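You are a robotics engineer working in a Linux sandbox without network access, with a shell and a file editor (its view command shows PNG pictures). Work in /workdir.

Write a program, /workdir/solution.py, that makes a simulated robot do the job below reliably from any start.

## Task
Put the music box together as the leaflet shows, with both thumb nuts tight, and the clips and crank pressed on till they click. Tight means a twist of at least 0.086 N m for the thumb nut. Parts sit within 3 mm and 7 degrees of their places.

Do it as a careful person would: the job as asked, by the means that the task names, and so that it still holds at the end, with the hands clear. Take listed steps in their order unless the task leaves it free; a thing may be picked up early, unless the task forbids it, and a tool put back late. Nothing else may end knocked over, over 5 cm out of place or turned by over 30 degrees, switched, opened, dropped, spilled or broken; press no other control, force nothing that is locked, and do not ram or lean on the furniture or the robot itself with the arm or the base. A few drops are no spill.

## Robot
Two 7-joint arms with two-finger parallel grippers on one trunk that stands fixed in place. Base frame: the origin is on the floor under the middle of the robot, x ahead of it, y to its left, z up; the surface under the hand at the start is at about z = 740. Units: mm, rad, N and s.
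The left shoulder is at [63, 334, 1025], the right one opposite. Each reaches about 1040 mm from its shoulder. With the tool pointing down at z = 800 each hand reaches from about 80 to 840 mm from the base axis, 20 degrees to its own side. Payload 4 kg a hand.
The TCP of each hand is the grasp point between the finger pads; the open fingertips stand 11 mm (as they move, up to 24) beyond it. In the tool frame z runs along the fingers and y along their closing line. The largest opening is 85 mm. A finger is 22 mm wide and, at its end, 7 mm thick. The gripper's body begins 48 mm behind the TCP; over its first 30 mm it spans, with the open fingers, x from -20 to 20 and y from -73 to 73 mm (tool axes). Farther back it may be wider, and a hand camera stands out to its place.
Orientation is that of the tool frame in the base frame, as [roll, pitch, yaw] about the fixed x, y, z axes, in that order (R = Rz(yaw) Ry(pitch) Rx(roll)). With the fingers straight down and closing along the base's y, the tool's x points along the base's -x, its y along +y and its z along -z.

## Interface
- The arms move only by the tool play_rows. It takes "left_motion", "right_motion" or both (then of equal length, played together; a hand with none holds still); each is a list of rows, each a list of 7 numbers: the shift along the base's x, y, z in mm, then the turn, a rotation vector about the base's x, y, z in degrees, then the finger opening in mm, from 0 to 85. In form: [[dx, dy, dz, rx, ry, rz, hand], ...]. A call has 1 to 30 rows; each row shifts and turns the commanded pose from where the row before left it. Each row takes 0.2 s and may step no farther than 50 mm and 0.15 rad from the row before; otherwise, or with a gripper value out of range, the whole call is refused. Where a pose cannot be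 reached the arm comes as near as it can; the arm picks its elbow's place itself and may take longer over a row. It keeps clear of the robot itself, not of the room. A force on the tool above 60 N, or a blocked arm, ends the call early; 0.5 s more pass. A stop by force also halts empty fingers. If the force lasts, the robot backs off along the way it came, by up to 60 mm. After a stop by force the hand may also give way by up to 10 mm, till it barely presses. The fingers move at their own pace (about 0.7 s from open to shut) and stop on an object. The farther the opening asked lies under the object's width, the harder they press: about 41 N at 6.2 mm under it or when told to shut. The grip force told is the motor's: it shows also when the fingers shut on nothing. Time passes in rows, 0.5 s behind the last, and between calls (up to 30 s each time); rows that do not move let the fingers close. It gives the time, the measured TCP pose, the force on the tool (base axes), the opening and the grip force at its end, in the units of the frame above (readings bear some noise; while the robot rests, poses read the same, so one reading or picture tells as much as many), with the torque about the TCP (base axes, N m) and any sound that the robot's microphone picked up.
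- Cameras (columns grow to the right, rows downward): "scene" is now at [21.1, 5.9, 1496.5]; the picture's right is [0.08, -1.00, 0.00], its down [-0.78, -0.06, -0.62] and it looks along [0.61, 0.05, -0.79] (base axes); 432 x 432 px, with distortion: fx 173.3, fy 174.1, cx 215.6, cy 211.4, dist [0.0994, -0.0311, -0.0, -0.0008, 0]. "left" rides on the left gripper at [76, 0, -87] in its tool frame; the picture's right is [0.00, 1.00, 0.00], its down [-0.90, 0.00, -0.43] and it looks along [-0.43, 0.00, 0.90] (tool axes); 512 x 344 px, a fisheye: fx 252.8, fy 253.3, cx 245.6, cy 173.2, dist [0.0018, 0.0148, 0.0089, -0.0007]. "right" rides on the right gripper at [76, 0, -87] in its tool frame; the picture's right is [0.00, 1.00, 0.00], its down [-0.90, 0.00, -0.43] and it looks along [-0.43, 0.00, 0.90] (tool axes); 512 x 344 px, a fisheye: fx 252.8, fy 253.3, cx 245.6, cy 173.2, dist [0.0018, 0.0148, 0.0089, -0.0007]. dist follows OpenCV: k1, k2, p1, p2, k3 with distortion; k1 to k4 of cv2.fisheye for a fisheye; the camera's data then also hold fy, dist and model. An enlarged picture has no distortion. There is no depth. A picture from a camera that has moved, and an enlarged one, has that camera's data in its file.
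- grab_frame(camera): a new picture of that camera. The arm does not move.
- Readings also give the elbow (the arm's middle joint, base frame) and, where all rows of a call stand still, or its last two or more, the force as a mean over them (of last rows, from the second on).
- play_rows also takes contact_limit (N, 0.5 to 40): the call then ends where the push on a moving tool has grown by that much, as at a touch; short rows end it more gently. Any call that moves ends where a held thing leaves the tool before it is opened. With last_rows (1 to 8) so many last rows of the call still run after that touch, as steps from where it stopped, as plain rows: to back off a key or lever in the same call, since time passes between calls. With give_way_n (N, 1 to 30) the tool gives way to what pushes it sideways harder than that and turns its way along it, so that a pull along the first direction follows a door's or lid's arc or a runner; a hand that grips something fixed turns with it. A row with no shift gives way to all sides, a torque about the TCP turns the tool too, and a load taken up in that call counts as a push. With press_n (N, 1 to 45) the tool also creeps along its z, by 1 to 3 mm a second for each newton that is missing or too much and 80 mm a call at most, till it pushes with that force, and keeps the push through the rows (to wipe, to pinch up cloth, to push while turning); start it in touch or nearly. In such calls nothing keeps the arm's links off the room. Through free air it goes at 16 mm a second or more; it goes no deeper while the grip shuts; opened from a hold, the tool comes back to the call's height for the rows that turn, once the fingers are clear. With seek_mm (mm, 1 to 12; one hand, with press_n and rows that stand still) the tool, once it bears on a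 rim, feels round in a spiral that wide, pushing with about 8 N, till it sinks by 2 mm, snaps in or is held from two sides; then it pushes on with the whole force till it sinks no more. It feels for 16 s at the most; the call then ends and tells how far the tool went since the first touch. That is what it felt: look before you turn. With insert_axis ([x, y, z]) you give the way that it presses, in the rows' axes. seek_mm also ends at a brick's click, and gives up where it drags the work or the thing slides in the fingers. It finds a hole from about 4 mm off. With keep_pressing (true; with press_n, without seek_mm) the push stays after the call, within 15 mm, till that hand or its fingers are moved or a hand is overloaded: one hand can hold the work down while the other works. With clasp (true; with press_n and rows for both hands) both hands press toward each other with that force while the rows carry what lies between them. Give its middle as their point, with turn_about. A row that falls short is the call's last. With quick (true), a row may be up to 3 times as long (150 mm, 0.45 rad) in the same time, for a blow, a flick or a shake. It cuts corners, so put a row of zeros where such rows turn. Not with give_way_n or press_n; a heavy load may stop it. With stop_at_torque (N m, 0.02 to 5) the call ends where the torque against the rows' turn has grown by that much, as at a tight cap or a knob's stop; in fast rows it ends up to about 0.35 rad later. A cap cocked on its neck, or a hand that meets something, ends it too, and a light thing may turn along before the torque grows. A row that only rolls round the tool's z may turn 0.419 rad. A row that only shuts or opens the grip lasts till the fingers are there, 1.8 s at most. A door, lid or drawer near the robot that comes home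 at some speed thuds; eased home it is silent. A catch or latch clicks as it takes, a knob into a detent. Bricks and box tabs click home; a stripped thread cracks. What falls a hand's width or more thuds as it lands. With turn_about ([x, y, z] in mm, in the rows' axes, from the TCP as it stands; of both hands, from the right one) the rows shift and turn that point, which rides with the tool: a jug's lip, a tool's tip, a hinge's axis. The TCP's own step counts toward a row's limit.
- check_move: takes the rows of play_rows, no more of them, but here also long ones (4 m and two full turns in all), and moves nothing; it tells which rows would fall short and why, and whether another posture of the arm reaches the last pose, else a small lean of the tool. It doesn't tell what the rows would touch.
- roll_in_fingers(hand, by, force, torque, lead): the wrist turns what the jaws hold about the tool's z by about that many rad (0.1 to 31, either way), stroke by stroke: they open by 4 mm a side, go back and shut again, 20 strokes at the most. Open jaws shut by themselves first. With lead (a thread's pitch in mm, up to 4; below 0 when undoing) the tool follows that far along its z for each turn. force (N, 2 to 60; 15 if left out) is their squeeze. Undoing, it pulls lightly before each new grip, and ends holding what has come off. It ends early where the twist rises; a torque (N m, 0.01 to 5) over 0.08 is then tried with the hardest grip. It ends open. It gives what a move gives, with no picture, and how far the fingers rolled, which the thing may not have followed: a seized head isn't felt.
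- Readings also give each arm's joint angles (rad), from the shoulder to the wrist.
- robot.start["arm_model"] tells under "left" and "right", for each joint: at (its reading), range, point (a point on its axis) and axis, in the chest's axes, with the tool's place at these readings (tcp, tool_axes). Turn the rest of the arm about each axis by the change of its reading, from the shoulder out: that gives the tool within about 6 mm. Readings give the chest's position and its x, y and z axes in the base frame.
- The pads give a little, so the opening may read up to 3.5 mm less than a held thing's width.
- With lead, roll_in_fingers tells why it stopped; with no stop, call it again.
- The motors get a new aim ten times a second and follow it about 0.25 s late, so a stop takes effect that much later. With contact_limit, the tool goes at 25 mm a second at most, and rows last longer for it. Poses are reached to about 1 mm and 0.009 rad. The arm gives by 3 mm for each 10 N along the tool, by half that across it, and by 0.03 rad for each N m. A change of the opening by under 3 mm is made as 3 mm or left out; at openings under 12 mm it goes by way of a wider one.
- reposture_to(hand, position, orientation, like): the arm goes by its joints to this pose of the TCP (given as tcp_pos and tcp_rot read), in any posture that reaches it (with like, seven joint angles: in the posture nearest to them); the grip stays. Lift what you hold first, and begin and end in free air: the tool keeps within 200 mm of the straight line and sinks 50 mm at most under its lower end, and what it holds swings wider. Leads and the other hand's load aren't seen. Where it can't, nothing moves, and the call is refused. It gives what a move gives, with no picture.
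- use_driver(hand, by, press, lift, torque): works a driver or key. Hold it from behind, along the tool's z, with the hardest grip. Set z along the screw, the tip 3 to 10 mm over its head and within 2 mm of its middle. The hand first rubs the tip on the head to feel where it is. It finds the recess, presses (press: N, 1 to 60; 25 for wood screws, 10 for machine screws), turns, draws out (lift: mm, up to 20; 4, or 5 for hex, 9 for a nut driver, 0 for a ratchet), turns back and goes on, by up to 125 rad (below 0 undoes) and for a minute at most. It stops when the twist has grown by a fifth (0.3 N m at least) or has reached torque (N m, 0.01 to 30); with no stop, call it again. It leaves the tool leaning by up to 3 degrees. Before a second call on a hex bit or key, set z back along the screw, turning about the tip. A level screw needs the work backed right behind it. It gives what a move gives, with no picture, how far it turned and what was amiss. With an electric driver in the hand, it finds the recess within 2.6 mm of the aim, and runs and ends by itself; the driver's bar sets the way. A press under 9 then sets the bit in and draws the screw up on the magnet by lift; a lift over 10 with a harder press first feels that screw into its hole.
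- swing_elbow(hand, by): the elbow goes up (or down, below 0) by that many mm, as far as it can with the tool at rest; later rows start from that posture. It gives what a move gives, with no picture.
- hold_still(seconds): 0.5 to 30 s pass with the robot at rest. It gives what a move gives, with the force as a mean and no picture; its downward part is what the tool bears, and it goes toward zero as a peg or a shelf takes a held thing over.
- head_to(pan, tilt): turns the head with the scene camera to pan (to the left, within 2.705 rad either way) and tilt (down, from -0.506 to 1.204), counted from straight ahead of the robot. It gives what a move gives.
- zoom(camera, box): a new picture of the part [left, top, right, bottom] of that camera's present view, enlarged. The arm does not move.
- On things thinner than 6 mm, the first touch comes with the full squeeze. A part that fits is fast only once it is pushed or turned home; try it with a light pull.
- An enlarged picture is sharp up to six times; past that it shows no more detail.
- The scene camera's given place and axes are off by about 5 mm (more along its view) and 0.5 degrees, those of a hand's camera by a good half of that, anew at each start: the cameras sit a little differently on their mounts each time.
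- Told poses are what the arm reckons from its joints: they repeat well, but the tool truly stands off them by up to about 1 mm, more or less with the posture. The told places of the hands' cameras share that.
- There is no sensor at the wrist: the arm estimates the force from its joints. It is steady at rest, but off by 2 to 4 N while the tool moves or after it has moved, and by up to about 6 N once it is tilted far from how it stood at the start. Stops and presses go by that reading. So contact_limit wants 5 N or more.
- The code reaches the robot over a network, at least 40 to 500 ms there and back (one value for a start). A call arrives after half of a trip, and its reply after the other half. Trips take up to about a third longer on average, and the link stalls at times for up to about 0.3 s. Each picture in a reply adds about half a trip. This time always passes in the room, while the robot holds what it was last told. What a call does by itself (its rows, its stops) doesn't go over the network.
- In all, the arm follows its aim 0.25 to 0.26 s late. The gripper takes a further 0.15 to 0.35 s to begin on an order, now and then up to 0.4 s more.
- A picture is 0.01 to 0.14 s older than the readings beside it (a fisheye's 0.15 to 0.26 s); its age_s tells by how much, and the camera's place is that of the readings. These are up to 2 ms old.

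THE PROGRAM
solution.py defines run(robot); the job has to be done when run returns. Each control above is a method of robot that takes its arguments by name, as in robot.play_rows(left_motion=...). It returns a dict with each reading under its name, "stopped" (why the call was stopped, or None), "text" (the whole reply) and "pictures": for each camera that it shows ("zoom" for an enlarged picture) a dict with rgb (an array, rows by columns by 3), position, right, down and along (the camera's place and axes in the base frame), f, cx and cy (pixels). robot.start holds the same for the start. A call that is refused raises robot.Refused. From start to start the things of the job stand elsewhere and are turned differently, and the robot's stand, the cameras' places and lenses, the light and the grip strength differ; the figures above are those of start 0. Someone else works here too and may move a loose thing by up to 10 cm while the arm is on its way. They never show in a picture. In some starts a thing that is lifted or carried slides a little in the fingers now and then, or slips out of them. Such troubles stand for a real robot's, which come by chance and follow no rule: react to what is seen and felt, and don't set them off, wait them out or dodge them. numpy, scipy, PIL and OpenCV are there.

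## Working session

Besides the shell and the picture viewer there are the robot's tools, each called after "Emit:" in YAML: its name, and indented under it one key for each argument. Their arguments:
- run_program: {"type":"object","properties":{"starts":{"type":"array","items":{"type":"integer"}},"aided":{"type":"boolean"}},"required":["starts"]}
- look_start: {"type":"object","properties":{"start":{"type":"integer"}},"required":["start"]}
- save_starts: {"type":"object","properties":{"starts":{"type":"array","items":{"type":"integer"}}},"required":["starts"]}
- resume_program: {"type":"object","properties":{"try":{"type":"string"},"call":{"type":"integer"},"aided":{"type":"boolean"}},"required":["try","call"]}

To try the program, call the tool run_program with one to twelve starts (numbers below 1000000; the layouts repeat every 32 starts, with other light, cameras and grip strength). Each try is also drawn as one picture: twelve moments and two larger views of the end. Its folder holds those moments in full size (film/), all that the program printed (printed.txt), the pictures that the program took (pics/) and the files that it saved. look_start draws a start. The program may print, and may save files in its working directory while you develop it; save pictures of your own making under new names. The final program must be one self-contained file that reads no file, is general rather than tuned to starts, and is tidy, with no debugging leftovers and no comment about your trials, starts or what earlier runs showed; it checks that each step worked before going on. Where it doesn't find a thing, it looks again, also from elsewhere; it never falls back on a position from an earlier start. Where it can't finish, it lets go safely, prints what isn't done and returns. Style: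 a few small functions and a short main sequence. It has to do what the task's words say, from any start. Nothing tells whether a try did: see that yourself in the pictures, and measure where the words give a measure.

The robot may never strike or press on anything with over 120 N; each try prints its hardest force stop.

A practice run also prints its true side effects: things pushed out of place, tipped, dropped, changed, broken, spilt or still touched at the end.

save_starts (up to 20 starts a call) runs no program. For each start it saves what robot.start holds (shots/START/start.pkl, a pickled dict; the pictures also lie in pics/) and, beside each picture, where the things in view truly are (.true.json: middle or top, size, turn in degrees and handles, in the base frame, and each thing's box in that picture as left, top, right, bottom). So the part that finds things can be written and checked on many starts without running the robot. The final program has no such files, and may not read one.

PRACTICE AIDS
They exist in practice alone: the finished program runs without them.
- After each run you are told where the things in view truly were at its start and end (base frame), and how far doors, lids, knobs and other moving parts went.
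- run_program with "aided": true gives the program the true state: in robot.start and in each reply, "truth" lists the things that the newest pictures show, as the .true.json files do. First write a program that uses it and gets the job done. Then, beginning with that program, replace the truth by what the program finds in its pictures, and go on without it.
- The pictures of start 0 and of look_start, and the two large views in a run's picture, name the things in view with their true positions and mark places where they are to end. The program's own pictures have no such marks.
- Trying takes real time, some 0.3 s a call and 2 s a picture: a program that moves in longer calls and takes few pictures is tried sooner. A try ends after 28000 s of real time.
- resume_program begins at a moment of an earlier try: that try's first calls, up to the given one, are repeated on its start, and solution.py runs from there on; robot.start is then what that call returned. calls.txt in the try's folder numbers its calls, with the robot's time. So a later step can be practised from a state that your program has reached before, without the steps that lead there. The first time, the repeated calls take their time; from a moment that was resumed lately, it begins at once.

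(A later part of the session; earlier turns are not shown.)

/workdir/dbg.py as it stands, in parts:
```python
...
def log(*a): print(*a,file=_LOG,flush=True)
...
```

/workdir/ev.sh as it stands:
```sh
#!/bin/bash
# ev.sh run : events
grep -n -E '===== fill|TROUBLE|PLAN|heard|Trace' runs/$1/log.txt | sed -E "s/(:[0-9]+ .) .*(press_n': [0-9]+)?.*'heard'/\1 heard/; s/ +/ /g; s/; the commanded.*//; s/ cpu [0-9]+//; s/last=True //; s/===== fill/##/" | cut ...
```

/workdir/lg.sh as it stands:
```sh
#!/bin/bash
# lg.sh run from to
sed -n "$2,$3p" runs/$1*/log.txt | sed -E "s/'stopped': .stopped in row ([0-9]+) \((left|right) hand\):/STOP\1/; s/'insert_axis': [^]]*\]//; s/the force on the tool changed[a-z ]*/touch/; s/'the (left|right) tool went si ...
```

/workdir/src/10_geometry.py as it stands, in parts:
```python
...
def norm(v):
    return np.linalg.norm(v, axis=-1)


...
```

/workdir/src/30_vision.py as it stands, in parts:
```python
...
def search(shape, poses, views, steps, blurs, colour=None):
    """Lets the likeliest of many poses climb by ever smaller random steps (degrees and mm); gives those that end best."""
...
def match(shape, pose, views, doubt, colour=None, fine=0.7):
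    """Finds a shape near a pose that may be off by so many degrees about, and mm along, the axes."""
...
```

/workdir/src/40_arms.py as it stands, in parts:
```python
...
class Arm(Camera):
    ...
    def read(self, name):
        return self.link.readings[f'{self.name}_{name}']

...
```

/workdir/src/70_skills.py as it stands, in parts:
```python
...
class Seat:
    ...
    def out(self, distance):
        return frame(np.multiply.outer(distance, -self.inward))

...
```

```bash
cd /workdir && ./lg.sh 015_start0 660 710 150 | grep -E "match case|TROUBLE"; echo; ./lg.sh 015_start2 433 474 170 | grep -v -E "TRUTH (comb|steel|thumb|fly|bearing|pin|music)"
```

```text
 d143 match case 0.44 at [ 1.19 1.15 44.16] moved [ 0.15 -1.31 1.66] [-0.32 -0.56 0.65]
 d144 match case 0.47 at [ 9.57 -32.38 43.37] moved [ 8.52 -34.85 0.87] [0.16 0.12 1.82]
 d145 match case 0.42 at [ 0.37 1.38 45.18] moved [-0.68 -1.08 2.68] [-0.08 -0.1 1.13]
TROUBLE the case is not to be seen
 d151 match case 0.44 at [ 0.63 1.34 43.53] moved [-0.42 -1.12 1.03] [-0.53 -0.28 0.7 ]
 d152 match case 0.46 at [ 0.11 1.15 44.12] moved [-0.94 -1.31 1.62] [-0.06 -0.06 1.27]
 d153 match case 0.47 at [ 0.07 1.15 44.14] moved [-0.98 -1.31 1.64] [-0.06 -0.06 1.26]
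TROUBLE the case is not to be seen

 TRUTH trinket drawer [-77. 1. 116.] {'yaw': -92.0, 'tilt': 1}
357 r n15 d[ 99.9 345.67 72.37] -> [-85.63 0.4 127.43] F[0.4 0.1 3.1] g53.8/40 
 d106 match drawer 0.69 at [-75.24 0.5 119.07] moved [-0.31 -0. 0.46] [-0.38 0.41 0.04]
 d107 match case 0.82 at [-0.36 -0.13 43.38] moved [-0.25 -0.44 0.88] [-0.05 -0. -0. ]
 TRUTH trinket drawer [-125. -0. 20.] {'yaw': -93.0, 'tilt': 0}
360 r n9 d[-47.44 1.26 -96.13] -> [-134.32 -0.8 31.33] F[-1.4 -0.7 0.8] g53.8/39 
361 l n3 -> [-388.99 528.55 288.67] F[ 1.5 -0.5 2.4] g0.0/32 
362 l n22 d[ 389.71 -483.34 -171.95] -> [ 17.43 59.97 115.67] F[-1.5 -0.7 -2.1] g0.0/32 
363 l n6 d[ 0.41 -0.44 -9.95] -> [ 18.42 60.21 109.57] F[-1.2 0.3 0.3] g0.0/30 {cl: 7} {STOP6 touch'}
364 l n4 d[-0.59 -0.64 -3.85] -> [ 18.32 60.3 109.47] F[-0.6 1.6 4.3] g0.0/30 {cl: 7} 
365 l n7 -> [ 18.21 60.6 108.87] F[-15.2 8.1 39.7] g0.0/30 {'press_n': 40, , 'keep_pressing': True} 
 d108 match drawer 0.71 at [-124.06 -0.45 24.07] moved [0.17 0.36 0.37] [ 0.33 -0.12 -0.15]
 d109 match case 0.99 at [-0.83 -0.16 42.55] moved [-0.47 -0. 0.05] [0. 0. 0.08]
 TRUTH trinket drawer [-115. 0. 19.] {'yaw': -92.0, 'tilt': 1}
368 r n3 d[10.42 0.18 -1.16] -> [-124.13 -0.14 29.63] F[-1.3 0.2 2.2] g53.8/39 
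 d110 match drawer 0.61 at [-113.27 0.07 21.76] moved [0.05 0.22 0.8 ] [-0.01 -0.2 -0.01]
 d111 match case 0.94 at [-0.79 -0.16 41.83] moved [ 0.05 0. -0.67] [ 0.06 -0.05 -0.1 ]
371 r n2 d[-0.46 0.25 0.77] -> [-124.13 -0.14 31.13] F[-1.2 0. 1.8] g53.8/39 
372 r n22 d[38.52 -1.17 -0.69] -> [-121.14 0.26 30.43] F[-1.1 0.7 2.1] g53.8/39 {cl: 7} {STOP6 touch'}
 TRUTH trinket drawer [-69. -1. 20.] {'yaw': -92.0, 'tilt': 1}
373 r n7 -> [-77.67 -1.13 30.83] F[-6.3 4.7 0.8] g53.8/39 {'press_n': 10, , 'seek_mm': 2.5} {went: [1.1, -1.1, -0.3]}
374 r n3 -> [-77.54 -4.93 29.33] F[-7.4 1.9 1.8] g61.2/2 
375 r n14 d[-0.03 -0.83 29.99] -> [-77.02 -5.51 57.43] F[-8.1 -0.6 -4.5] g60.8/0 {cl: 15} 
376 r n3 -> [-76.83 -8. 63.43] F[-11.2 -4.1 4.7] g0.0/30 
377 r n7 d[-57.62 10.09 -23.25] -> [-76.48 -6.49 113.53] F[-0.4 1.3 3.5] g0.0/31 {STOP3 the held thing left the tool; the commanded '}
TROUBLE the right arm was stopped in row 3 (right hand): the held thing left the tool; the commanded pose is now the measured one
378 l n5 d[-0. 0. 30.] -> [ 20.04 59.76 109.57] F[ 1.7 -0.6 3.3] g0.0/30 
379 l n5 d[ 0.8 0.2 29.2] -> [ 18.42 60.21 134.87] F[ 0. 0.1 -1.7] g0.0/31 
380 l n2 d[ 2.4 -0.3 3.9] -> [ 20.93 60.2 138.27] F[-1.1 -0.9 -0.9] g0.0/31 
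381 l n6 d[ 5.4 149.9 80. ] -> [ 21.04 210. 218.07] F[-1.3 -0.3 -0.9] g0.0/31 
382 l repo n1 d[0 0 0] -> [-389.39 528.53 288.17] F[ 0.6 -0.4 0.9] g0.0/32 
383 r n14 d[-0. -0.11 30. ] -> [-76.59 -6.19 143.83] F[-0.2 1.3 1.4] g0.0/32 {cl: 15} 
384 r n6 d[15.55 16.45 19.91] -> [-61.57 10.74 163.83] F[-0.2 0.8 2.1] g0.0/32 
385 r n3 -> [-61.57 10.74 163.93] F[-0.3 0.8 2. ] g85.0/0 
387 r n6 d[-26.73 -77.66 -17.68] -> [-85.36 -67.64 145.83] F[-1. 1.7 4.4] g85.0/0 
 d112 recognise drawer 0.85 at [-67.56 -1.53 21.98] moved [-0.73 -0.51 -0.17] [-1.29 -2.66 -0.26]
TROUBLE no hand can get at the trinket drawer as it lies
389 r n14 d[-2. -5.81 29.36] -> [-87.16 -73.5 174.23] F[-1.1 1. 1.1] g85.0/0 {cl: 15} 
390 r n6 d[ 27.7 82.86 -10.66] -> [-62.64 9.8 163.83] F[-0.5 -0.2 4.1] g85.0/0 
392 r n6 d[-26.38 -77.25 -17.75] -> [-86.64 -68.48 145.93] F[-0.1 1.1 2.6] g85.0/0 
```

```bash
cd /workdir && for s in 10; do echo "#### $s"; ./ev.sh 015_start$s | tail -22 | head -16; done; grep -n "===== fill trinket" runs/015_start10/log.txt
```

```text
#### 10
243:PLAN flywheel cost 0.68 right w22.0 from [-173. -116. 10.] tilts 26 45 end [-27. 70. 46.]
279:## comb block t 474.5
280:PLAN comb block cost 0.36 right w70 from [-183. 45. 9.] tilts 0 0 end [-35. -9. 56.]
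314:## steel comb t 523.7
315:PLAN steel comb cost 0.24 right w70 from [-130. 211. 10.] tilts 1 0 end [-34. -8. 69.]
349:## thumb nut t 575.9
350:PLAN thumb nut cost 0.15 right w22 from [-153. 132. 9.] tilts 1 0 end [-34. 16. 85.]
386:## thumb nut t 804.0
387:PLAN thumb nut cost 2.24 left w22 last=False from [113. 163. 9.] tilts 15 15 end [-127. 131. 8.]
411:PLAN thumb nut cost 0.15 right w22 from [-127. 130. 8.] tilts 1 0 end [-34. -32. 86.]
448:## trinket drawer t 1085.5
449:PLAN trinket drawer cost 0.84 right w54 from [-156. -423. 14.] tilts 11 0 end [-99. 1. 10.]
497:TROUBLE the trinket drawer does not go in
520:PLAN trinket drawer cost 0.94 right w54 from [-136. 1. 15.] tilts 2 0 end [-101. 0. 10.]
568:TROUBLE the trinket drawer does not go in
591:PLAN trinket drawer cost 0.95 right w54 from [-134. -102. 15.] tilts 1 0 end [-96. -2. 10.]
448:===== fill trinket drawer t 1085.5
```

```bash
cd /workdir && for s in 7 14; do echo "#### $s"; ./ev.sh 015_start$s | grep -v -E "nowhere"; done
```

```text
#### 7
96:## pin cylinder t 157.4
97:PLAN pin cylinder cost 0.68 left w31.4 from [ 56. 301. 25.] tilts 0 0 end [18. -6. 70.]
130:## bearing clip t 206.5
131:PLAN bearing clip cost 5.92 left w9.5 last=False from [102. 84. 6.] tilts 2 0 end [-137. -8. 6.]
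154:PLAN bearing clip cost 2.41 left w33.4 from [-137. -1. 7.] tilts 31 60 end [18. 50. 71.]
179:138 l heard: 'snap'}
183:## bearing clip t 342.5
184:PLAN bearing clip cost 7.81 left w33.4 last=False from [-13. 439. 2.] tilts 44 45 end [-116. 322. 6.]
208:PLAN bearing clip cost 2.96 right w33.4 from [-117. 309. 4.] tilts 39 60 end [ 19. -62. 71.]
234:183 r heard: 'snap'}
238:## flywheel t 463.6
239:PLAN flywheel cost 0.03 right w22.0 from [ -83. -235. 19.] tilts 0 0 end [-26. 67. 46.]
271:## comb block t 508.2
272:PLAN comb block cost 0.48 right w70 from [-195. 145. 10.] tilts 1 0 end [-35. -11. 56.]
306:## steel comb t 558.8
307:PLAN steel comb cost 0.20 left w70 from [-129. 210. 11.] tilts 1 0 end [-34. -9. 69.]
317:TROUBLE the steel comb is not in the fingers
323:PLAN steel comb cost 0.20 left w70 from [-128. 210. 11.] tilts 1 0 end [-34. -9. 69.]
332:TROUBLE the steel comb is not in the fingers
338:PLAN steel comb cost 0.20 left w70 from [-127. 211. 11.] tilts 1 0 end [-34. -9. 69.]
348:TROUBLE the steel comb is not in the fingers
354:PLAN steel comb cost 0.19 left w70 from [-126. 214. 11.] tilts 1 0 end [-34. -9. 69.]
386:## thumb nut t 688.2
387:PLAN thumb nut cost 0.41 left w22 from [-196. 316. 9.] tilts 1 0 end [-34. 15. 85.]
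423:## thumb nut t 909.0
424:PLAN thumb nut cost 0.93 left w22 from [-218. 410. 1.] tilts 1 0 end [-35. -32. 85.]
460:## trinket drawer t 1126.3
461:PLAN trinket drawer cost 1.06 right w54 from [-102. -350. 19.] tilts 3 0 end [-100. 0. 10.]
513:## crank t 1225.3
514:PLAN crank cost 1.74 right w12.8 from [ -34. -316. 15.] tilts 37 33 end [ 16. -117. 70.]
555:TROUBLE the right arm does not get there
571:PLAN crank cost 8.67 right w12.8 last=False from [ 45. -130. 7.] tilts 15 15 end [-142. -84. 8.]
594:PLAN crank cost 4.11 right w16.0 from [-136. -107. 7.] tilts 12 45 end [ 17. -117. 70.]
640:518 r heard: 'snap'}
648:## clear cover t 1510.2
649:PLAN clear cover cost 0.00 right w17.6 from [ 98. -307. 41.] tilts 1 0 end [ 0. -3. 39.]
662:TROUBLE the right arm was stopped in row 15 (right hand): the held thing left the tool
664:536 r heard: 'thud'}
#### 14
94:## pin cylinder t 185.0
95:PLAN pin cylinder cost 0.85 left w31.4 from [ 55. 301. 24.] tilts 30 30 end [18. -6. 70.]
128:## bearing clip t 241.7
129:PLAN bearing clip cost 2.89 left w33.4 from [105. 404. 6.] tilts 29 60 end [17. 50. 71.]
167:TROUBLE the left arm does not get there
173:131 l heard: 'thud'}
181:PLAN bearing clip cost 3.60 left w33.4 from [-128. 155. 3.] tilts 39 60 end [17. 50. 71.]
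207:166 l heard: 'snap'}
213:## bearing clip t 465.0
214:PLAN bearing clip cost 4.72 left w9.5 last=False from [-173. 321. 5.] tilts 3 0 end [-120. 322. 6.]
221:TROUBLE the left arm was stopped in row 6 (left hand): the held thing left the tool
223:PLAN bearing clip cost 4.72 left w9.5 last=False from [-173. 321. 5.] tilts 3 0 end [-120. 322. 6.]
245:PLAN bearing clip cost 2.61 right w33.4 from [-119. 312. 5.] tilts 46 45 end [ 17. -62. 71.]
267:TROUBLE the case is not to be seen
285:PLAN bearing clip cost 2.55 right w33.4 from [-119. 311. 5.] tilts 46 45 end [ 17. -62. 71.]
298:TROUBLE the right arm was stopped in row 1 (right hand): the held thing left the tool
305:PLAN bearing clip cost 2.55 right w33.4 from [-118. 314. 5.] tilts 46 45 end [ 17. -62. 71.]
319:TROUBLE the right arm was stopped in row 6 (right hand): the held thing left the tool
326:PLAN bearing clip cost 4.01 right w12.0 last=False from [-104. 275. 21.] tilts 51 15 end [-137. 0. 0.]
331:TROUBLE the bearing clip is no longer where it was
338:PLAN bearing clip cost 2.66 right w33.4 from [-115. 276. 5.] tilts 32 60 end [ 17. -62. 71.]
359:TROUBLE the case is not to be seen
377:PLAN bearing clip cost 2.27 right w33.4 from [-136. -105. 7.] tilts 30 60 end [ 17. -62. 71.]
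391:TROUBLE the case is not to be seen
```

```bash
cd /workdir && ./lg.sh 015_start14 142 176 170 | grep -v -E "TRUTH (comb|steel|thumb|fly|crank|clear|trink)"; echo ...;  ./lg.sh 015_start14 194 222 170 | grep -v -E "TRUTH (comb|steel|thumb|fly|crank|clear|trink)"
```

```text
 d30 match clip 0.95 at [ 17.72 48.34 112.44] moved [ 0.47 -1.53 -1.26] [ 0.64 -0. -0.83]
 d31 match case 0.81 at [-0.54 0.47 42. ] moved [ 0.79 0.52 -0.5 ] [0.04 0.14 0. ]
 TRUTH bearing clip [17. 50. 97.] {'yaw': 88.0, 'tilt': 5}
110 l n4 d[ -0.25 2.45 -16.21] -> [ 17.46 74.87 100.91] F[-1.3 0.7 0.9] g33.6/39 
 d32 match clip 0.96 at [17.49 50.75 96.61] moved [-0.02 0.13 0.43] [0.21 0.09 0.81]
 d33 match case 0.79 at [-0.75 0.45 42.25] moved [-0.11 -0.04 -0.25] [ 0.09 0.18 -0.08]
 TRUTH bearing clip [17. 50. 88.] {'yaw': 88.0, 'tilt': 5}
113 l n3 d[ 0.42 -0.13 -9.03] -> [17.35 75.16 92.01] F[-0.4 1.5 2.8] g33.6/39 
 d34 match clip 0.95 at [17.25 50.45 88.09] moved [ 0.08 -0.28 0.61] [-0.12 -0.05 -0.06]
 d35 match case 0.74 at [-0.71 0.46 42.42] moved [ 0.17 -0.06 -0.08] [-0.05 0.18 0.05]
116 l n2 d[ 0.56 -0.3 -0.1 ] -> [17.98 74.28 91.41] F[-0.9 1.5 2.7] g33.6/39 
 TRUTH bearing clip [18. 50. 79.] {'yaw': 88.0, 'tilt': 3}
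117 l n7 d[-0.06 0.59 -8.5 ] -> [17.86 74.98 83.21] F[-1.4 2.4 1.6] g33.6/38 {cl: 7} 
118 l n7 -> [18.47 74.6 80.41] F[-6. 4.3 19.7] g33.6/38 {'press_n': 20, } 
119 l n7 -> [18.42 73.09 68.61] F[-6.5 4.1 26. ] g33.6/39 {'press_n': 33, } 
120 l n7 -> [18.74 72.2 66.01] F[-9.9 7.2 41.4] g33.6/39 {'press_n': 42, } 
121 l n7 -> [18.12 72.99 67.81] F[-1.4 -0.2 3.9] g33.3/39 {'press_n': 4, } 
122 l n3 -> [18.02 72.88 67.91] F[-0.9 0.9 0. ] g40.0/0 
123 l n14 d[ 0.07 -0. 30. ] -> [17.75 75.18 94.61] F[-2.5 0.8 -0.5] g40.0/0 {cl: 15} 
124 l n3 -> [17.85 75.48 94.51] F[-1.7 1.4 0.6] g33.3/39 
 TRUTH bearing clip [18. 52. 82.] {'yaw': 88.0, 'tilt': 62}
125 l n11 d[ -1.2 -25.07 12.01] -> [ 17.83 49.37 111.51] F[1. 0.1 5.3] g33.6/39 
126 l n2 d[-0.4 1.03 -4.99] -> [ 17.83 49.27 111.41] F[-0.6 -0.1 11.1] g33.6/39 
127 l n2 d[-0.4 1.13 -4.89] -> [ 17.93 49.27 111.41] F[-0.3 -1.1 16.1] g33.6/39 
128 l n2 d[-0.5 1.13 -4.89] -> [ 17.94 49.07 111.31] F[-1.1 -1. 21.9] g33.6/39 
TROUBLE the left arm does not get there
 TRUTH bearing clip [15. 56. 92.] {'yaw': 86.0, 'tilt': 63}
129 l n14 d[-0.11 0. 30. ] -> [ 15.5 53.7 122.11] F[-0.2 -0.3 -1.8] g33.6/39 {cl: 15} 
 TRUTH bearing clip [-38. 104. 157.] {'yaw': 73.0, 'tilt': 66}
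130 l n10 d[-60.08 57.49 63.74] -> [-46.49 108.97 185.31] F[0.7 0.8 0.6] g33.6/39 
 TRUTH bearing clip [-129. 157. 6.] {'yaw': -54.0, 'tilt': 90}
131 l n3 -> [-46.49 108.97 185.31] F[0.5 0.8 0.9] g85.1/0 {'heard': 'thud'}
133 l n6 d[ 52.32 -60.07 26.75] -> [ 7.69 50.46 211.91] F[-1.6 0. -1.4] g85.1/0 
 d36 recognise clip 0.51 at [26.21 47.27 57.25] moved [ 8.35 -1.26 -6.16] [-90.12 80.03 52.6 ]
135 l n7 d[-87.5 61.92 41.61] -> [-81.53 110.02 253.51] F[ 1.2 0.5 -0.3] g85.1/0 
...
154 l swin n1 d[0 0 0] -> [ 16.63 72.74 127.11] F[-1.1 1.1 1.4] g33.6/39 {'by': 90.71726929641181} 
155 l n4 d[ -0.31 -0.12 -17.79] -> [ 16.51 73.24 109.51] F[-0.6 1.5 0.8] g33.6/39 
 d42 match clip 0.93 at [17.13 50.31 96.8 ] moved [-0.21 -0.06 -0.02] [ 0.01 -0.13 0.09]
 d43 match case 0.85 at [-0.99 -0.17 42.47] moved [ 0.17 -0.01 -0.03] [-0.06 0.17 -0.03]
158 l n3 d[ 0.09 -0.6 -9.26] -> [16.53 72.64 99.81] F[0.3 2.7 2.7] g33.6/39 
 d44 match clip 0.90 at [16.91 50.07 87.25] moved [-0.49 0.18 0.42] [-0.05 0.57 -0.14]
 d45 match case 0.85 at [-1.07 -0.24 42.41] moved [ 0.05 -0.03 -0.09] [-0.12 0.23 -0.02]
161 l n2 d[-0.06 -0.15 -0.2 ] -> [16.45 71.93 99.31] F[0.3 2.8 1.3] g33.6/39 
162 l n7 d[ 0.01 0.53 -8.7 ] -> [16.15 71.93 99.21] F[0.9 3.8 1. ] g33.6/39 {cl: 7} {STOP5 touch'}
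163 l n7 -> [15.52 76.21 91.71] F[6.3 2.1 6.5] g33.6/39 {'press_n': 10, , 'seek_mm': 2.5} {went: [-1.1, 4.0, -0.5]}
164 l n7 -> [16.12 76.33 90.81] F[ 2.5 4.8 20.7] g33.6/39 {'press_n': 20, } 
165 l n7 -> [16.22 76.33 86.51] F[ 0. 7.8 31.8] g33.6/39 {'press_n': 33, } 
 TRUTH bearing clip [17. 53. 77.] {'yaw': 88.0, 'tilt': 0}
166 l n7 -> [17.22 76.16 69.21] F[-1.6 9. 39.7] g33.6/38 {'press_n': 42, } {'heard': 'snap'}
167 l n7 -> [15.71 76.51 69.71] F[ 7.6 -0.1 4.2] g33.6/39 {'press_n': 4, } 
168 l n3 -> [15.71 76.51 69.61] F[-0.1 1.8 0.8] g40.8/0 
 TRUTH pin cylinder [ 14. -30. 70.] {'yaw': 0.0, 'tilt': 90}
 TRUTH music box case [-4. 3. 41.] {'yaw': -91.0, 'tilt': 0}
169 l n15 d[-1.28 0.01 29.97] -> [ 9.03 75.71 95.61] F[ 1.3 2.4 -2.4] g41.3/1 {cl: 15} 
===== fill bearing clip t 465.0
PLAN bearing clip cost 4.72 left w9.5 last=False from [-173. 321. 5.] tilts 3 0 end [-120. 322. 6.] cpu 12
 TRUTH bearing clip [11. 55. 77.] {'yaw': 90.0, 'tilt': 0}
170 l n3 -> [ 9.89 77.14 96.21] F[ 2.2 1.9 -0.9] g33.6/39 
 TRUTH pin cylinder [-44. 17. 75.] {'yaw': 24.0, 'tilt': 95}
 TRUTH bearing clip [-52. 100. 89.] {'yaw': 94.0, 'tilt': 5}
 TRUTH music box case [-65. 51. 49.] {'yaw': -86.0, 'tilt': 5}
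171 l n15 d[-182.28 253.05 -24.55] -> [-91.31 145.74 104.51] F[ 0.8 1.1 -0.4] g16.3/0 {STOP6 the held thing left the tool; the commanded p'}
TROUBLE the left arm was stopped in row 6 (left hand): the held thing left the tool; the commanded pose is now the measured one
172 l n14 d[-1.69 0.25 29.95] -> [-92.69 145.3 134.41] F[ 1.4 0.4 -1.4] g16.3/0 {cl: 15} 
```

```bash
cd /workdir && for s in 1 4 5; do n=$(grep -n "TROUBLE the bearing clip is not in its seat" runs/015_start$s/log.txt | cut -d: -f1); echo "### $s"; ./lg.sh 015_start$s $((n-42)) $n 140 | grep -v -E "TRUTH (comb|steel|thumb|fly|crank|clear|trink)" | grep -E "press_n|TRUTH|cl: 7|match clip|TROUBLE"; done
```

```text
### 1
 d29 match clip 0.94 at [127.08 87. 33.15] moved [ 0.42 -0.23 0.78] [ 0.55 -0.16 -0.02]
 TRUTH bearing clip [ 18. 50. 113.] {'yaw': -89.0, 'tilt': 2}
 d30 match clip 0.96 at [ 17.85 48.98 113.81] moved [-0.39 -0.56 0.48] [-0.16 0.08 -1.02]
 TRUTH bearing clip [18. 51. 96.] {'yaw': -90.0, 'tilt': 2}
 d32 match clip 0.96 at [18.06 50.47 97.16] moved [-0.34 -0.38 0.39] [-0.1 0.2 0.51]
 TRUTH bearing clip [18. 50. 88.] {'yaw': -91.0, 'tilt': 2}
 d34 match clip 0.93 at [18.37 49.08 87.96] moved [-0.27 -0.25 -0.13] [-0.17 0.12 0.04]
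 TRUTH bearing clip [19. 51. 82.] {'yaw': -91.0, 'tilt': 3}
116 r n7 d[-0.17 -0.44 -8.39] -> [18.23 29.33 96.87] F[-1.6 -0.5 5.6] g33.6/36 {cl: 7} 
 TRUTH bearing clip [18. 63. 66.] {'yaw': -89.0, 'tilt': 1}
117 r n7 -> [17.69 41.74 80.77] F[1.2 0.5 1. ] g33.6/36 {'press_n': 10, , 'seek_mm': 2.5} {STOP7 it sank and bears again, or is held from tw
 TRUTH bearing clip [18. 64. 61.] {'yaw': -89.0, 'tilt': 2}
118 r n7 -> [17.9 43.23 75.17] F[-1.3 4.5 10. ] g33.6/36 {'press_n': 20, } 
 TRUTH bearing clip [19. 64. 56.] {'yaw': -89.0, 'tilt': 2}
119 r n7 -> [18.6 43.53 71.37] F[-8.7 -0.6 31.5] g33.6/36 {'press_n': 33, } 
120 r n7 -> [18.7 43.53 71.27] F[-11.5 -3. 42.6] g33.6/36 {'press_n': 42, } 
121 r n7 -> [18.2 43.43 73.67] F[-0.5 1.4 5.1] g33.6/36 {'press_n': 4, } 
127 r n4 d[0.73 0.52 2.57] -> [ 1.13 50.51 95.37] F[-0.9 2.3 -0.3] g0.0/23 {cl: 7} 
 d37 match clip 0.33 at [19.17 53.49 74.68] moved [ 0.59 4.22 -2.94] [-2.15 0.65 0.08]
 d39 match clip 0.41 at [20.87 53.12 72.73] moved [ 2.17 3.89 -4.48] [2.53 0.38 1.72]
TROUBLE the bearing clip is not in its seat
### 4
 TRUTH bearing clip [-189. 315. 36.] {'yaw': -89.0, 'tilt': 90}
 d40 match clip 0.95 at [-191.48 312.88 36.53] moved [-1.47 0.36 -0.21] [0.68 7.82 0.55]
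 TRUTH bearing clip [-242. 109. 68.] {'yaw': 138.0, 'tilt': 54}
 TRUTH bearing clip [ 15. -60. 111.] {'yaw': -90.0, 'tilt': 3}
 d41 match clip 0.90 at [ 15.72 -61.05 111.68] moved [ 0.27 0.78 -1.49] [-5.35 2.12 0.82]
 TRUTH bearing clip [ 17. -61. 96.] {'yaw': -91.0, 'tilt': 4}
 d43 match clip 0.92 at [ 18.19 -61.97 96.15] moved [ 0.97 0.02 -0.34] [-0.52 -1.96 -1. ]
 TRUTH bearing clip [ 17. -62. 87.] {'yaw': -91.0, 'tilt': 4}
 d45 match clip 0.88 at [ 17.61 -62.98 87.69] moved [0.59 0.09 0.03] [ 0.02 -2.11 -1.06]
177 r n7 d[-0.19 -0.22 -9.05] -> [ 17.48 -83.34 91.51] F[-3. 5.6 6.5] g33.6/42 {cl: 7} {STOP5 touch'}
 TRUTH bearing clip [ 15. -66. 76.] {'yaw': -90.0, 'tilt': 5}
178 r n7 -> [ 15.76 -88.73 82.61] F[-2.4 5.3 3.8] g33.6/42 {'press_n': 10, , 'seek_mm': 2.5} {STOP7 it sank and bears again, or is held from
179 r n7 -> [ 15.96 -88.73 82.31] F[-7.2 1.9 20.5] g33.6/43 {'press_n': 20, } 
180 r n7 -> [ 16.06 -88.83 81.71] F[-9.4 0.2 32.6] g33.6/42 {'press_n': 33, } 
181 r n7 -> [ 16.16 -88.83 81.41] F[-11.5 -0.9 42.3] g33.6/42 {'press_n': 42, } 
182 r n7 -> [ 15.96 -88.33 82.51] F[-2.2 6.5 3.4] g33.6/42 {'press_n': 4, } 
187 r n9 d[ -0.55 0.42 -16.64] -> [ 16.77 -61.33 107.51] F[-2.1 -1.1 6.1] g0.0/33 {cl: 7} 
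 d48 match clip 0.66 at [ 15.9 -69.94 76.9 ] moved [-0.37 -7.35 0.05] [-0.08 1.05 -0.19]
 d50 match clip 0.58 at [ 16.05 -70.56 75.26] moved [-0.75 -8. -1.27] [ 7.81 -1.88 2.7 ]
TROUBLE the bearing clip is not in its seat
### 5
 d31 match clip 0.94 at [-180.66 144.18 37.5 ] moved [-0.87 -1.21 -0.53] [-3.42 5.63 -1.71]
 TRUTH bearing clip [-247. 87. 63.] {'yaw': 166.0, 'tilt': 53}
 TRUTH bearing clip [ 12. 49. 113.] {'yaw': -88.0, 'tilt': 2}
 d32 match clip 0.93 at [ 13.8 48.12 112.19] moved [ 0.02 0.13 -0.12] [-1.03 -1.18 -0.49]
 TRUTH bearing clip [14. 51. 97.] {'yaw': -88.0, 'tilt': 3}
 d34 match clip 0.91 at [15.41 50.64 95.72] moved [ 0.11 0.4 -0.38] [-0.15 -0.41 -0.17]
 TRUTH bearing clip [14. 51. 89.] {'yaw': -89.0, 'tilt': 4}
 d36 match clip 0.91 at [15.68 50.39 87.63] moved [ 0.62 0.22 -0.25] [-0.08 0.62 0.18]
149 r n7 d[-0.04 0.11 -8.56] -> [16.5 28.93 99.09] F[-0.6 -2.9 2.7] g33.7/37 {cl: 7} {STOP7 touch'}
 TRUTH bearing clip [13. 56. 78.] {'yaw': -89.0, 'tilt': 4}
150 r n7 -> [14.42 33.94 90.69] F[ 1. -3.2 1.2] g33.7/38 {'press_n': 10, , 'seek_mm': 2.5} {STOP7 it sank and bears again, or is held from t
151 r n7 -> [14.62 33.84 90.39] F[-3.8 -9.7 20.7] g33.7/38 {'press_n': 20, } 
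152 r n7 -> [14.72 34.03 89.99] F[ -7.3 -14.1 33.4] g33.7/38 {'press_n': 33, } 
153 r n7 -> [15.53 36.33 81.29] F[ -5.8 -10.6 38.1] g33.7/38 {'press_n': 42, } 
154 r n7 -> [14.92 35.43 80.39] F[ 1.7 -1.5 4.5] g33.7/38 {'press_n': 4, } 
 TRUTH bearing clip [ 9. 62. 53.] {'yaw': 10.0, 'tilt': 90}
159 r n5 d[ 0.12 -0.71 -6.02] -> [ 16.08 51.03 104.69] F[-0.2 -2.8 0.5] g0.0/30 {cl: 7} 
 d39 match clip 0.33 at [16.97 52.64 79.74] moved [1.69 1.85 2.33] [2.33 1.81 0.47]
 d41 match clip 0.34 at [15.52 50.14 78.27] moved [ 0.67 -0.79 0.94] [0.11 1.8 1.32]
TROUBLE the bearing clip is not in its seat
```

```bash
cd /workdir && cat seeks.py; python3 seeks.py 015 | cut -c1-170 | grep -v "^.*\[\]$" | head -70
```

```text
import re,sys,glob,collections
out=collections.defaultdict(list)
for f in sorted(g for a in sys.argv[1:] for g in glob.glob(f'runs/{a}*/log.txt')):
    L=open(f).read().split('\n'); kind=None; s=f.split('start')[1].split('/')[0]
    for l in L:
        if l.startswith('PLAN') and 'last=True' in l: kind=l.split(' cost')[0][5:]; out[kind].append(f' {s}:')
        if 'seek_mm' in l:
            m=re.search(r"first touch': (\[.*?\])",l); out[kind][-1]+=(m.group(1).replace(' ','') if m else '-')
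for k,v in out.items(): print(k,''.join(v))
pin cylinder  0:[-0.8,-0.6,-5.4][-3.5,2.4,-4.7] 1: 10: 14: 2: 4:[-0.8,1.3,-4.7] 5: 5:[-2.7,1.2,-5.2] 7:[-0.2,-0.3,-5.8]
bearing clip  0:[-0.1,2.0,-0.6] 0:[-3.3,-1.3,-7.3] 1:[-0.7,12.5,-15.9] 1:[-3.2,5.0,-4.6] 1: 1:[0.5,0.4,-7.1] 10:[-1.7,1.3,-7.1] 10: 14: 14:[-1.1,4.0,-0.5] 14: 14: 14: 14:
flywheel  0:[-0.1,-0.6,-12.0][0.0,0.0,-3.3] 1: 10: 10:[0.1,-0.8,-14.8] 2: 4: 4: 5: 7:
comb block  0:[-0.5,1.2,-25.1] 1: 10:[0.0,0.3,-25.1] 2:[-0.6,0.0,-24.9] 4:[-0.6,0.1,-25.0] 5:[-0.6,-0.2,-24.9] 7:[-0.5,-0.1,-24.9]
steel comb  0:[-0.8,0.2,-14.2] 1: 10:[0.0,-0.3,-4.6] 2: 4: 5: 7: 7: 7: 7:
thumb nut  0: 0: 1:[1.3,0.8,-4.8] 1: 10: 10: 2: 2: 2: 4: 4: 5: 5: 7: 7:
trinket drawer  0:[2.4,1.0,4.6][1.0,0.3,0.8][1.1,-1.6,-2.0][0.8,1.1,3.0] 0: 1: 10:[3.4,-1.1,0.3][1.7,-0.6,-3.4][2.0,0.2,-2.4][1.1,-2.3,0.2] 10:[2.3,1.9,1.3][1.7,1.1,1.9][
crank  0: 0: 0: 0: 0: 0: 1: 4: 5: 7:[0.3,18.1,-9.8] 7:
clear cover  1:[0.0,-1.2,-1.1][-1.9,-1.4,-0.6][-0.8,-2.0,-1.4][3.4,1.6,-0.3] 1:[-0.5,0.5,-1.9][1.6,-1.6,-1.2][1.2,-1.4,-1.0][0.6,0.0,-0.1] 1: 4:[-4.3,0.7,-4.5] 5: 7:
```

```bash
cd /workdir && F='TRUTH (comb|steel|thumb|fly|bearing|pin|music box w)'; ./lg.sh 015_start7 540 556 150 | grep -v -E "$F"; echo ...; ./lg.sh 015_start7 622 668 150 | grep -v -E "$F"; echo; ./lg.sh 015_start7 310 318 150
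```

```text
 TRUTH crank [ 23. -145. 59.] {'yaw': -10.0, 'tilt': 100}
439 r n10 d[ 0.3 14.2 0.76] -> [ 28.17 -167.67 58.18] F[-2.8 -0.1 -1.3] g12.7/35 {cl: 7} {STOP9 touch'}
 TRUTH crank [ 21. -136. 51.] {'yaw': -24.0, 'tilt': 129}
440 r n7 -> [ 26.74 -149.12 48.38] F[-2.1 1.7 -3.4] g12.7/34 {'press_n': 10, , 'seek_mm': 2.5} {STOP7 it sank and bears again, or is held from two', w
 TRUTH crank [ 18. -135. 46.] {'yaw': -24.0, 'tilt': 124}
441 r n3 -> [ 26.5 -149.75 48.28] F[-2. 1.5 -4.1] g19.5/0 
 TRUTH crank [ 46. -129. 8.] {'yaw': -7.0, 'tilt': 90}
 TRUTH music box case [ 3. -3. 42.] {'yaw': -95.0, 'tilt': 0}
442 r n15 d[ 7.41 -0.42 29.07] -> [ 34.92 -148.51 77.38] F[-1.6 0.7 -2.5] g19.5/0 {cl: 15} 
443 r n3 -> [ 33.92 -148.59 76.98] F[-1.2 1.1 -1.7] g0.0/28 
444 r n27 d[ 0.98 0.47 -7.08] -> [ -46.67 -148.75 217.88] F[-2.4 0.6 -2.1] g0.0/28 
445 r n7 d[ 81.28 -6.43 -147.98] -> [ -46.28 -148.61 217.08] F[-2.3 0.2 -2.6] g0.0/28 
446 r n7 d[ 80.88 -6.53 -147.18] -> [ -46.27 -148.81 215.28] F[-2.6 0. -2.4] g0.0/28 
447 r n7 d[ 80.88 -6.33 -145.38] -> [ -46.09 -148.5 214.08] F[-2.3 -0.5 -2.7] g0.0/28 
TROUBLE the right arm does not get there
448 l n5 d[-0. 0. 30.] -> [ 17.16 53.01 112.05] F[ 1.5 2. -0.7] g0.0/28 
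...
 d138 match crank 0.89 at [ 11.39 -150.3 60.09] moved [0.33 0.39 0.48] [0.13 0.07 0.07]
 d139 match case 0.95 at [ 0.3 -2.83 42.77] moved [ 0.38 -0.36 0.27] [-0.02 0.01 -0.01]
509 r n2 d[0.38 0.16 0.08] -> [ 3.6 -129.07 85.68] F[-1.8 0. -2.3] g15.1/35 
 TRUTH crank [ 13. -136. 60.] {'yaw': -6.0, 'tilt': 90}
510 r n9 d[-0.12 13.2 0.08] -> [ 2.64 -117.01 85.98] F[-1. -0.3 -1.3] g15.1/35 {cl: 7} 
 TRUTH crank [ 19. -137. 57.] {'yaw': -3.0, 'tilt': 96}
511 r n3 -> [ 2.82 -116.79 85.68] F[-0.7 0.4 -0.9] g22.9/0 
512 r n14 d[-21.17 1.97 21.17] -> [ -19.48 -115.44 106.68] F[-0.5 0.9 -1.1] g22.9/0 {cl: 15} 
513 r n3 -> [ -19.1 -115.21 107.28] F[-1. 0.3 -1.2] g0.0/28 
514 r n12 d[ 32.55 -48.97 -19.49] -> [ 17.1 -161.62 87.08] F[-1.3 0.4 -1.7] g0.0/28 
515 r n10 d[ 2.3 19. 0.71] -> [ 18.14 -151.79 88.48] F[-0.8 -1. -2.6] g0.0/25 {cl: 7} {STOP8 touch'}
516 r n6 d[ 0.4 9.3 -0.69] -> [ 18.56 -151.95 88.28] F[-0.1 -1.7 -2. ] g0.0/25 {cl: 7} {STOP4 touch'}
517 r n7 -> [ 19.16 -149.69 88.48] F[ -5. -19.5 0.6] g0.0/25 {'press_n': 20, } 
 TRUTH crank [ 21. -134. 57.] {'yaw': -6.0, 'tilt': 94}
518 r n7 -> [ 19.75 -148.33 88.58] F[ -5.8 -29. 4. ] g0.0/25 {'press_n': 33, } {'heard': 'snap'}
519 r n7 -> [ 18.75 -149.53 88.68] F[-2.3 -3.8 1. ] g0.0/25 {'press_n': 4, } 
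520 r n5 d[ -1.87 -19.91 -0. ] -> [ 17.93 -166.56 88.48] F[-0.7 1.4 -2.1] g0.0/28 
521 r n2 d[ 0.43 -3.01 0.2 ] -> [ 18.48 -169.32 87.98] F[-1. 1.6 -2.2] g0.0/28 
522 l n5 d[-0. 0. 30.] -> [ 18.51 52.52 111.95] F[ 1.4 1.7 -0.9] g0.0/28 
523 l n5 d[ 1.8 -0.8 29.4] -> [ 20.21 51.36 141.55] F[ 0. 0.8 -1.7] g0.0/28 
524 l n6 d[ 12.33 149.49 80. ] -> [ 19.94 201.85 221.45] F[-1.5 0.1 0.2] g0.0/28 
525 l repo n1 d[0 0 0] -> [-296.04 586.48 290.45] F[-0.3 0.5 -1.1] g0.0/28 
===== fill clear cover t 1510.2
PLAN clear cover cost 0.00 right w17.6 last=True from [ 98. -307. 41.] tilts 1 0 end [ 0. -3. 39.] cpu 2
526 r n8 d[ 66.59 -145.09 53.54] -> [ 97.73 -308.12 141.98] F[-0.1 -0.2 -0.5] g0.0/28 
527 r n3 -> [ 97.83 -308.11 141.98] F[ 0. -0.2 -0.6] g32.0/0 
 d140 match cover 0.89 at [ 99.06 -309.48 41.36] moved [ 0.98 -2.07 0.57] [-0.39 0.07 -0.05]
529 r n2 d[ 1.36 -1.76 -15.38] -> [ 99.42 -308.98 126.08] F[-1. -0.4 -2.1] g32.0/0 
530 r n14 d[ -0.22 -0.77 -29.48] -> [ 99.15 -310.5 96.18] F[-1.3 0.5 -1. ] g32.0/0 {cl: 7} 
531 r n3 -> [ 99.24 -310.4 96.28] F[-1.4 1. -0.4] g17.9/34 
 TRUTH clear cover [ 100. -311. 72.] {'yaw': 6.0, 'tilt': 0}
532 r n14 d[ 0.11 0.01 30. ] -> [ 98.98 -310.82 126.28] F[-0.3 0.4 -3.7] g17.9/35 {cl: 15} 
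 d141 match cover 0.91 at [ 98.85 -310.39 71.24] moved [ 0.16 -0.46 -0.11] [ 0.07 -0. 0. ]
534 r swin n1 d[0 0 0] -> [ 98.99 -311.02 126.58] F[-1.9 -0.7 -3.1] g17.9/35 {'by': 32.184381534231306} 
 TRUTH clear cover [-98. -46. 65.] {'yaw': -88.0, 'tilt': 71}
535 r n16 d[-71.27 315.61 74.15] -> [ 0.58 -4.46 213.58] F[-2.2 -0.5 0. ] g0.0/28 {STOP15 the held thing left the tool; the commanded'}
TROUBLE the right arm was stopped in row 15 (right hand): the held thing left the tool; the commanded pose is now the measured one
 TRUTH clear cover [-312. -56. -698.] {'yaw': -102.0, 'tilt': 144}
536 r n14 d[ 0.01 0.17 30. ] -> [ 0.57 -4.36 243.58] F[-0.6 0. -1.9] g0.0/29 {cl: 15} {'heard': 'thud'}
537 r n11 d[ 12.97 -30.22 102.56] -> [ 16.4 -33.69 346.18] F[-0.4 -0.5 -1.5] g0.0/28 
538 r n3 -> [ 16.4 -33.69 346.08] F[-0.4 -0.6 -1.4] g85.3/0 
540 r n6 d[-76.02 -31.6 -16.92] -> [-56.93 -72.05 328.98] F[ 0.9 2.3 -1.1] g85.3/0 
 d142 recognise cover 0.41 at [ 2.33 -9.14 126.52] moved [ 1.67 -4.63 -2.35] [100.62 68.79 85.1 ]

244 l n17 d[ 124.79 -388.06 -223.36] -> [-140.19 210.21 66.25] F[-0.5 1.2 -0.7] g84.8/0 
 d72 match comb 0.82 at [-128.5 210.78 11.48] moved [0.19 0.87 0.62] [-0.08 0.67 0.1 ]
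246 l n2 d[ 0.49 0.53 -13.4 ] -> [-140.05 211.03 53.35] F[ 0.2 0.1 -1.7] g84.8/0 
247 l n15 d[ 0.29 -0.29 -30.5 ] -> [-139.93 210.74 23.15] F[-1.3 0.4 -0.9] g84.8/0 {cl: 7} 
248 l n3 -> [-139.83 210.75 23.35] F[-1.3 0.2 -0.9] g69.9/35 
249 l n14 d[ 0. 0.02 30. ] -> [-140.44 210.8 45.45] F[-0.1 1.2 -1.2] g59.3/0 {cl: 15} {STOP10 the held thing left the tool; the commanded '}
250 l n6 d[ 0.6 -0.08 7.9 ] -> [-139.53 210.77 53.35] F[-0.7 0.7 -1.1] g0.0/27 {cl: 15} 
TROUBLE the steel comb is not in the fingers
251 l n14 d[ 0. 0.05 30. ] -> [-139.65 211.06 83.65] F[-1.3 1.7 -1. ] g0.0/28 {cl: 15} 
```

```bash
cd /workdir && cat > slips.py <<'E'
import re,sys,glob,numpy as np
for f in sorted(g for a in sys.argv[1:] for g in glob.glob(f'runs/{a}*/log.txt')):
    L=open(f).read().split('\n'); held=False; out=[]; n=0; kind=None
    for i,l in enumerate(L):
        if l.startswith('PLAN'): kind=l.split(' cost')[0].split()[-1]; w=float(re.search(r' w([\d.]+)',l).group(1)); side=re.search(r'(left|right)',l).group(1)[0]; held=False; fresh=True
        m=re.match(r'\d+ (.) .* g([\d.]+)/(\d+)',l)
        if m and kind and m.group(1)==side:
            h=abs(float(m.group(2))-w)<4 and int(m.group(3))>10
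            if h and not held and fresh: n+=1; held=True; fresh=False; z0=float(re.search(r'-> \[(.*?)\]',l).group(1).split()[2]); c0=i
            if held and 'held thing' in l: out.append(f'#{n}{kind}:DROP(dz{float(re.search(r"-> .(.*?)]",l).group(1).split()[2])-z0:.0f})')
            if not h: held=False
        m=re.match(r'\s+d\d+ match (\w+) ([\d.]+) .* moved \[(.*?)\] \[(.*?)\]',l)
        if m and held and m.group(1)==kind:
            d=np.array(m.group(3).split(),float); r=np.linalg.norm(np.array(m.group(4).split(),float))
            if np.linalg.norm(d)>2.3 or r>6: out.append(f'#{n}{kind}:{np.linalg.norm(d):.0f}mm(z{d[2]:.0f})/{r:.0f}d')
    print(f.split('/')[1],n,'grips',' '.join(out))
E
python3 slips.py 014 015
```

```text
014_start0 5 grips #1cylinder:2mm(z2)/2d #3clip:5mm(z-4)/3d #5flywheel:DROP(dz87)
014_start10 5 grips #3clip:3mm(z-2)/2d #5flywheel:DROP(dz71)
014_start14 18 grips #3clip:DROP(dz59) #7clip:2mm(z-1)/9d #8flywheel:2mm(z-0)/1d #14drawer:3mm(z-3)/3d
014_start2 14 grips #2clip:2mm(z1)/10d #13cover:3mm(z0)/8d
014_start3 13 grips #2clip:2mm(z1)/7d #10drawer:4mm(z2)/10d
014_start7 11 grips 
015_start0 17 grips #1cylinder:3mm(z3)/1d #3clip:2mm(z-2)/3d #6block:3mm(z-2)/0d #8nut:5mm(z-5)/0d #10drawer:2mm(z-2)/2d #10drawer:3mm(z2)/9d #13crank:3mm(z-3)/22d #13crank:8mm(z1)/31d #13crank:5mm(z-4)/21d #13crank:7mm(z-6)/23d #13crank:4mm(z3)/6d #13crank:1mm(z1)/8d #13crank:5mm(z5)/8d
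015_start1 17 grips #3clip:5mm(z-4)/4d #3clip:6mm(z0)/18d #4clip:3mm(z2)/2d #6clip:2mm(z2)/2d #14crank:3mm(z-3)/1d #15cover:3mm(z-3)/4d #16cover:4mm(z3)/9d
015_start10 14 grips #11drawer:5mm(z4)/13d #12drawer:6mm(z-6)/12d #12drawer:3mm(z-3)/5d #12drawer:3mm(z-2)/5d #12drawer:2mm(z0)/9d #12drawer:3mm(z-3)/10d #13drawer:3mm(z-3)/4d #13drawer:6mm(z-4)/8d
015_start14 9 grips #3clip:2mm(z0)/9d #5clip:3mm(z-2)/11d #6clip:2mm(z-2)/7d #7clip:DROP(dz42)
015_start2 11 grips #3clip:3mm(z-3)/8d #3clip:3mm(z-1)/6d #3clip:3mm(z0)/2d #8nut:DROP(dz73)
015_start4 15 grips #1cylinder:3mm(z-3)/2d #1cylinder:3mm(z-2)/2d #2clip:3mm(z-3)/2d #3clip:2mm(z-0)/8d #5flywheel:DROP(dz63)
015_start5 14 grips #1cylinder:3mm(z-3)/3d #2clip:2mm(z-1)/7d #11drawer:3mm(z2)/13d
015_start7 18 grips #1cylinder:8mm(z-8)/8d #1cylinder:2mm(z-2)/3d #4clip:4mm(z-4)/6d #5clip:2mm(z1)/9d #8comb:DROP(dz22) #9comb:DROP(dz16) #10comb:DROP(dz25) #14drawer:3mm(z-2)/3d #18cover:DROP(dz117)
```

```bash
cd /workdir
F='TRUTH (comb|steel|thumb|fly|bearing|pin|music box w|trink)'; ./lg.sh 015_start7 524 541 150 | grep -v -E "$F" | grep -v " l "; echo; n=$(grep -n "===== fill clear" runs/015_start1/log.txt | cut -d: -f1); ./lg.sh 015_start1 $((n+8)) $((n+42)) 150 | grep -v -E "$F"
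```

```text
 TRUTH crank [ 22. -136. 127.] {'yaw': -5.0, 'tilt': 90}
426 r n28 d[ 92.71 141.45 61.69] -> [ 27.22 -161.43 127.48] F[-0.9 0.7 -2. ] g12.7/35 
 d120 match crank 0.83 at [ 19.8 -136.39 125.76] moved [0.04 0.25 0.31] [ 0.3 0.21 -0.53]
 d121 match case 0.94 at [-0.63 -1.92 43.81] moved [ 0.37 -0.24 1.31] [0.24 0.15 0.22]
 TRUTH crank [ 21. -158. 59.] {'yaw': -4.0, 'tilt': 90}
429 r n6 d[ -1.47 -21.58 -67.55] -> [ 26.69 -182.86 59.98] F[-1.9 0.9 -2.9] g12.7/35 
 d122 match crank 0.86 at [ 18.22 -158.09 57.17] moved [-0.42 0.28 -1.56] [-0.68 -0.55 0.88]
 d123 match case 0.91 at [-0.15 -2.27 43.55] moved [ 0.59 -0.53 1.05] [ 0.1 0.12 -0.06]
 TRUTH crank [ 23. -150. 61.] {'yaw': -5.0, 'tilt': 91}
435 r n3 d[2.46 7.92 0.88] -> [ 28.78 -174.64 61.48] F[-1.7 -0.8 -3.4] g12.7/34 
 d124 match crank 0.86 at [ 20.61 -149.75 58.59] moved [-0.21 0.06 -0.43] [ 0.14 -0.2 -0.06]
 d125 match case 0.90 at [-0.11 -2.18 43.24] moved [0.13 0.02 0.74] [ 0.11 0.09 -0.02]
438 r n2 d[-0.51 -0.13 -0.27] -> [ 29.32 -175. 60.48] F[-2.7 -0.1 -3. ] g12.7/35 
 TRUTH crank [ 23. -145. 59.] {'yaw': -10.0, 'tilt': 100}
439 r n10 d[ 0.3 14.2 0.76] -> [ 28.17 -167.67 58.18] F[-2.8 -0.1 -1.3] g12.7/35 {cl: 7} {STOP9 touch'}

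 TRUTH clear cover [ 47. -366. 71.] {'yaw': 97.0, 'tilt': 0}
518 r n15 d[-0.12 -0.16 30. ] -> [ 46.88 -365.71 120.87] F[-0.4 0.5 -1.7] g17.6/36 {cl: 15} 
 d147 match cover 0.90 at [ 46.84 -365.92 71.18] moved [-0.39 -0.7 -0.34] [-0.03 -0.09 0.01]
 TRUTH clear cover [ 8. 5. 145.] {'yaw': 84.0, 'tilt': 0}
520 r n18 d[-39.73 370.91 74.87] -> [ 8.42 5.28 194.57] F[-0.2 0.1 -1.2] g17.6/36 
 d148 match cover 0.80 at [ 7.74 5.12 145.03] moved [-0.57 -0.18 0.2 ] [-0.03 0.12 -0.03]
 d149 match case 0.81 at [11.1 4.47 43.14] moved [ 2.25 -0.87 0.64] [-0.35 0.13 -0.04]
 TRUTH clear cover [ 12. 3. 142.] {'yaw': 84.0, 'tilt': 0}
523 r n4 d[ 2.71 -0.95 -2.68] -> [ 11.41 4.06 192.57] F[-0.4 0.1 -0.9] g17.6/36 
 d150 match cover 0.86 at [ 11.14 3.83 143.1 ] moved [-0.48 -0.09 0.42] [0.1 0.15 0.02]
 d151 match case 0.77 at [10.77 4.69 42.68] moved [-0.23 0.48 0.18] [-0.24 0.23 -0.01]
 TRUTH clear cover [ 11. 5. 133.] {'yaw': 84.0, 'tilt': 1}
526 r n3 d[-0.08 1.32 -9.66] -> [ 11.22 5.67 182.67] F[ 0.3 0.3 -0.7] g17.6/36 
 d152 match cover 0.85 at [ 10.92 4.95 133.23] moved [-0.22 -0.16 0.29] [ 0.1 0.24 -0.01]
 d153 match case 0.77 at [10.97 4.68 42.79] moved [0.37 0.17 0.29] [-0.21 0.21 -0. ]
529 r n2 d[ 0.28 -0.35 0.34] -> [ 11.22 5.67 182.97] F[ 0.2 0.2 -0.7] g17.6/36 
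 TRUTH clear cover [ 13. 0. 102.] {'yaw': 83.0, 'tilt': 8}
530 r n29 d[ 0.08 -0.54 -53.96] -> [ 10.92 5.57 151.17] F[-2. 1.2 0.1] g17.6/36 {cl: 7} {STOP19 touch'}
531 r n7 -> [ 10.81 4.27 149.97] F[-1.3 5.6 7. ] g18.1/36 {'press_n': 10, , 'seek_mm': 2.5} {went: [0.0, -1.2, -1.1]}
532 r n7 -> [ 9.11 3.18 149.37] F[0.2 4.9 6.8] g17.6/36 {'press_n': 10, , 'seek_mm': 2.5} {went: [-1.9, -1.4, -0.6]}
 TRUTH clear cover [ 9. -3. 101.] {'yaw': 77.0, 'tilt': 8}
533 r n7 -> [ 8.3 1.18 147.77] F[-0.8 6.8 5. ] g17.6/36 {'press_n': 14, , 'seek_mm': 2.5} {went: [-0.8, -2.0, -1.4]}
534 r n7 -> [ 11.71 2.56 147.77] F[-4.5 4.7 6.4] g18.1/36 {'press_n': 18, , 'seek_mm': 2.5} {went: [3.4, 1.6, -0.3]}
 TRUTH clear cover [ 13. -4. 134.] {'yaw': 80.0, 'tilt': 4}
535 r n11 d[ 0.14 0.14 38.25] -> [ 13.18 -2.04 180.87] F[-0.1 0.3 -1.5] g17.6/36 
 TRUTH clear cover [ 11. 1. 138.] {'yaw': 79.0, 'tilt': 4}
536 r n3 d[-1.36 4.74 5.15] -> [ 11.61 3.36 185.47] F[-0.1 -0.3 -1.6] g17.6/36 
TROUBLE the clear cover does not go in
 TRUTH clear cover [ 11. 1. 169.] {'yaw': 79.0, 'tilt': 4}
537 r n14 d[ 0.27 0.17 30. ] -> [ 12.01 3.16 216.07] F[-1.2 0.9 -2. ] g17.6/36 {cl: 15} 
 TRUTH clear cover [ -19. -253. 73.] {'yaw': 92.0, 'tilt': 4}
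538 r n13 d[ -28.97 -254.18 -95.35] -> [ -18.98 -250.6 120.27] F[-0.3 0.6 -1.6] g17.6/36 
 d154 match cover 0.75 at [ -18.37 -250.31 67.32] moved [ 0.23 0.48 -3.23] [-3.54 -1.04 1.49]
 TRUTH clear cover [ -18. -254. 67.] {'yaw': 91.0, 'tilt': 1}
```

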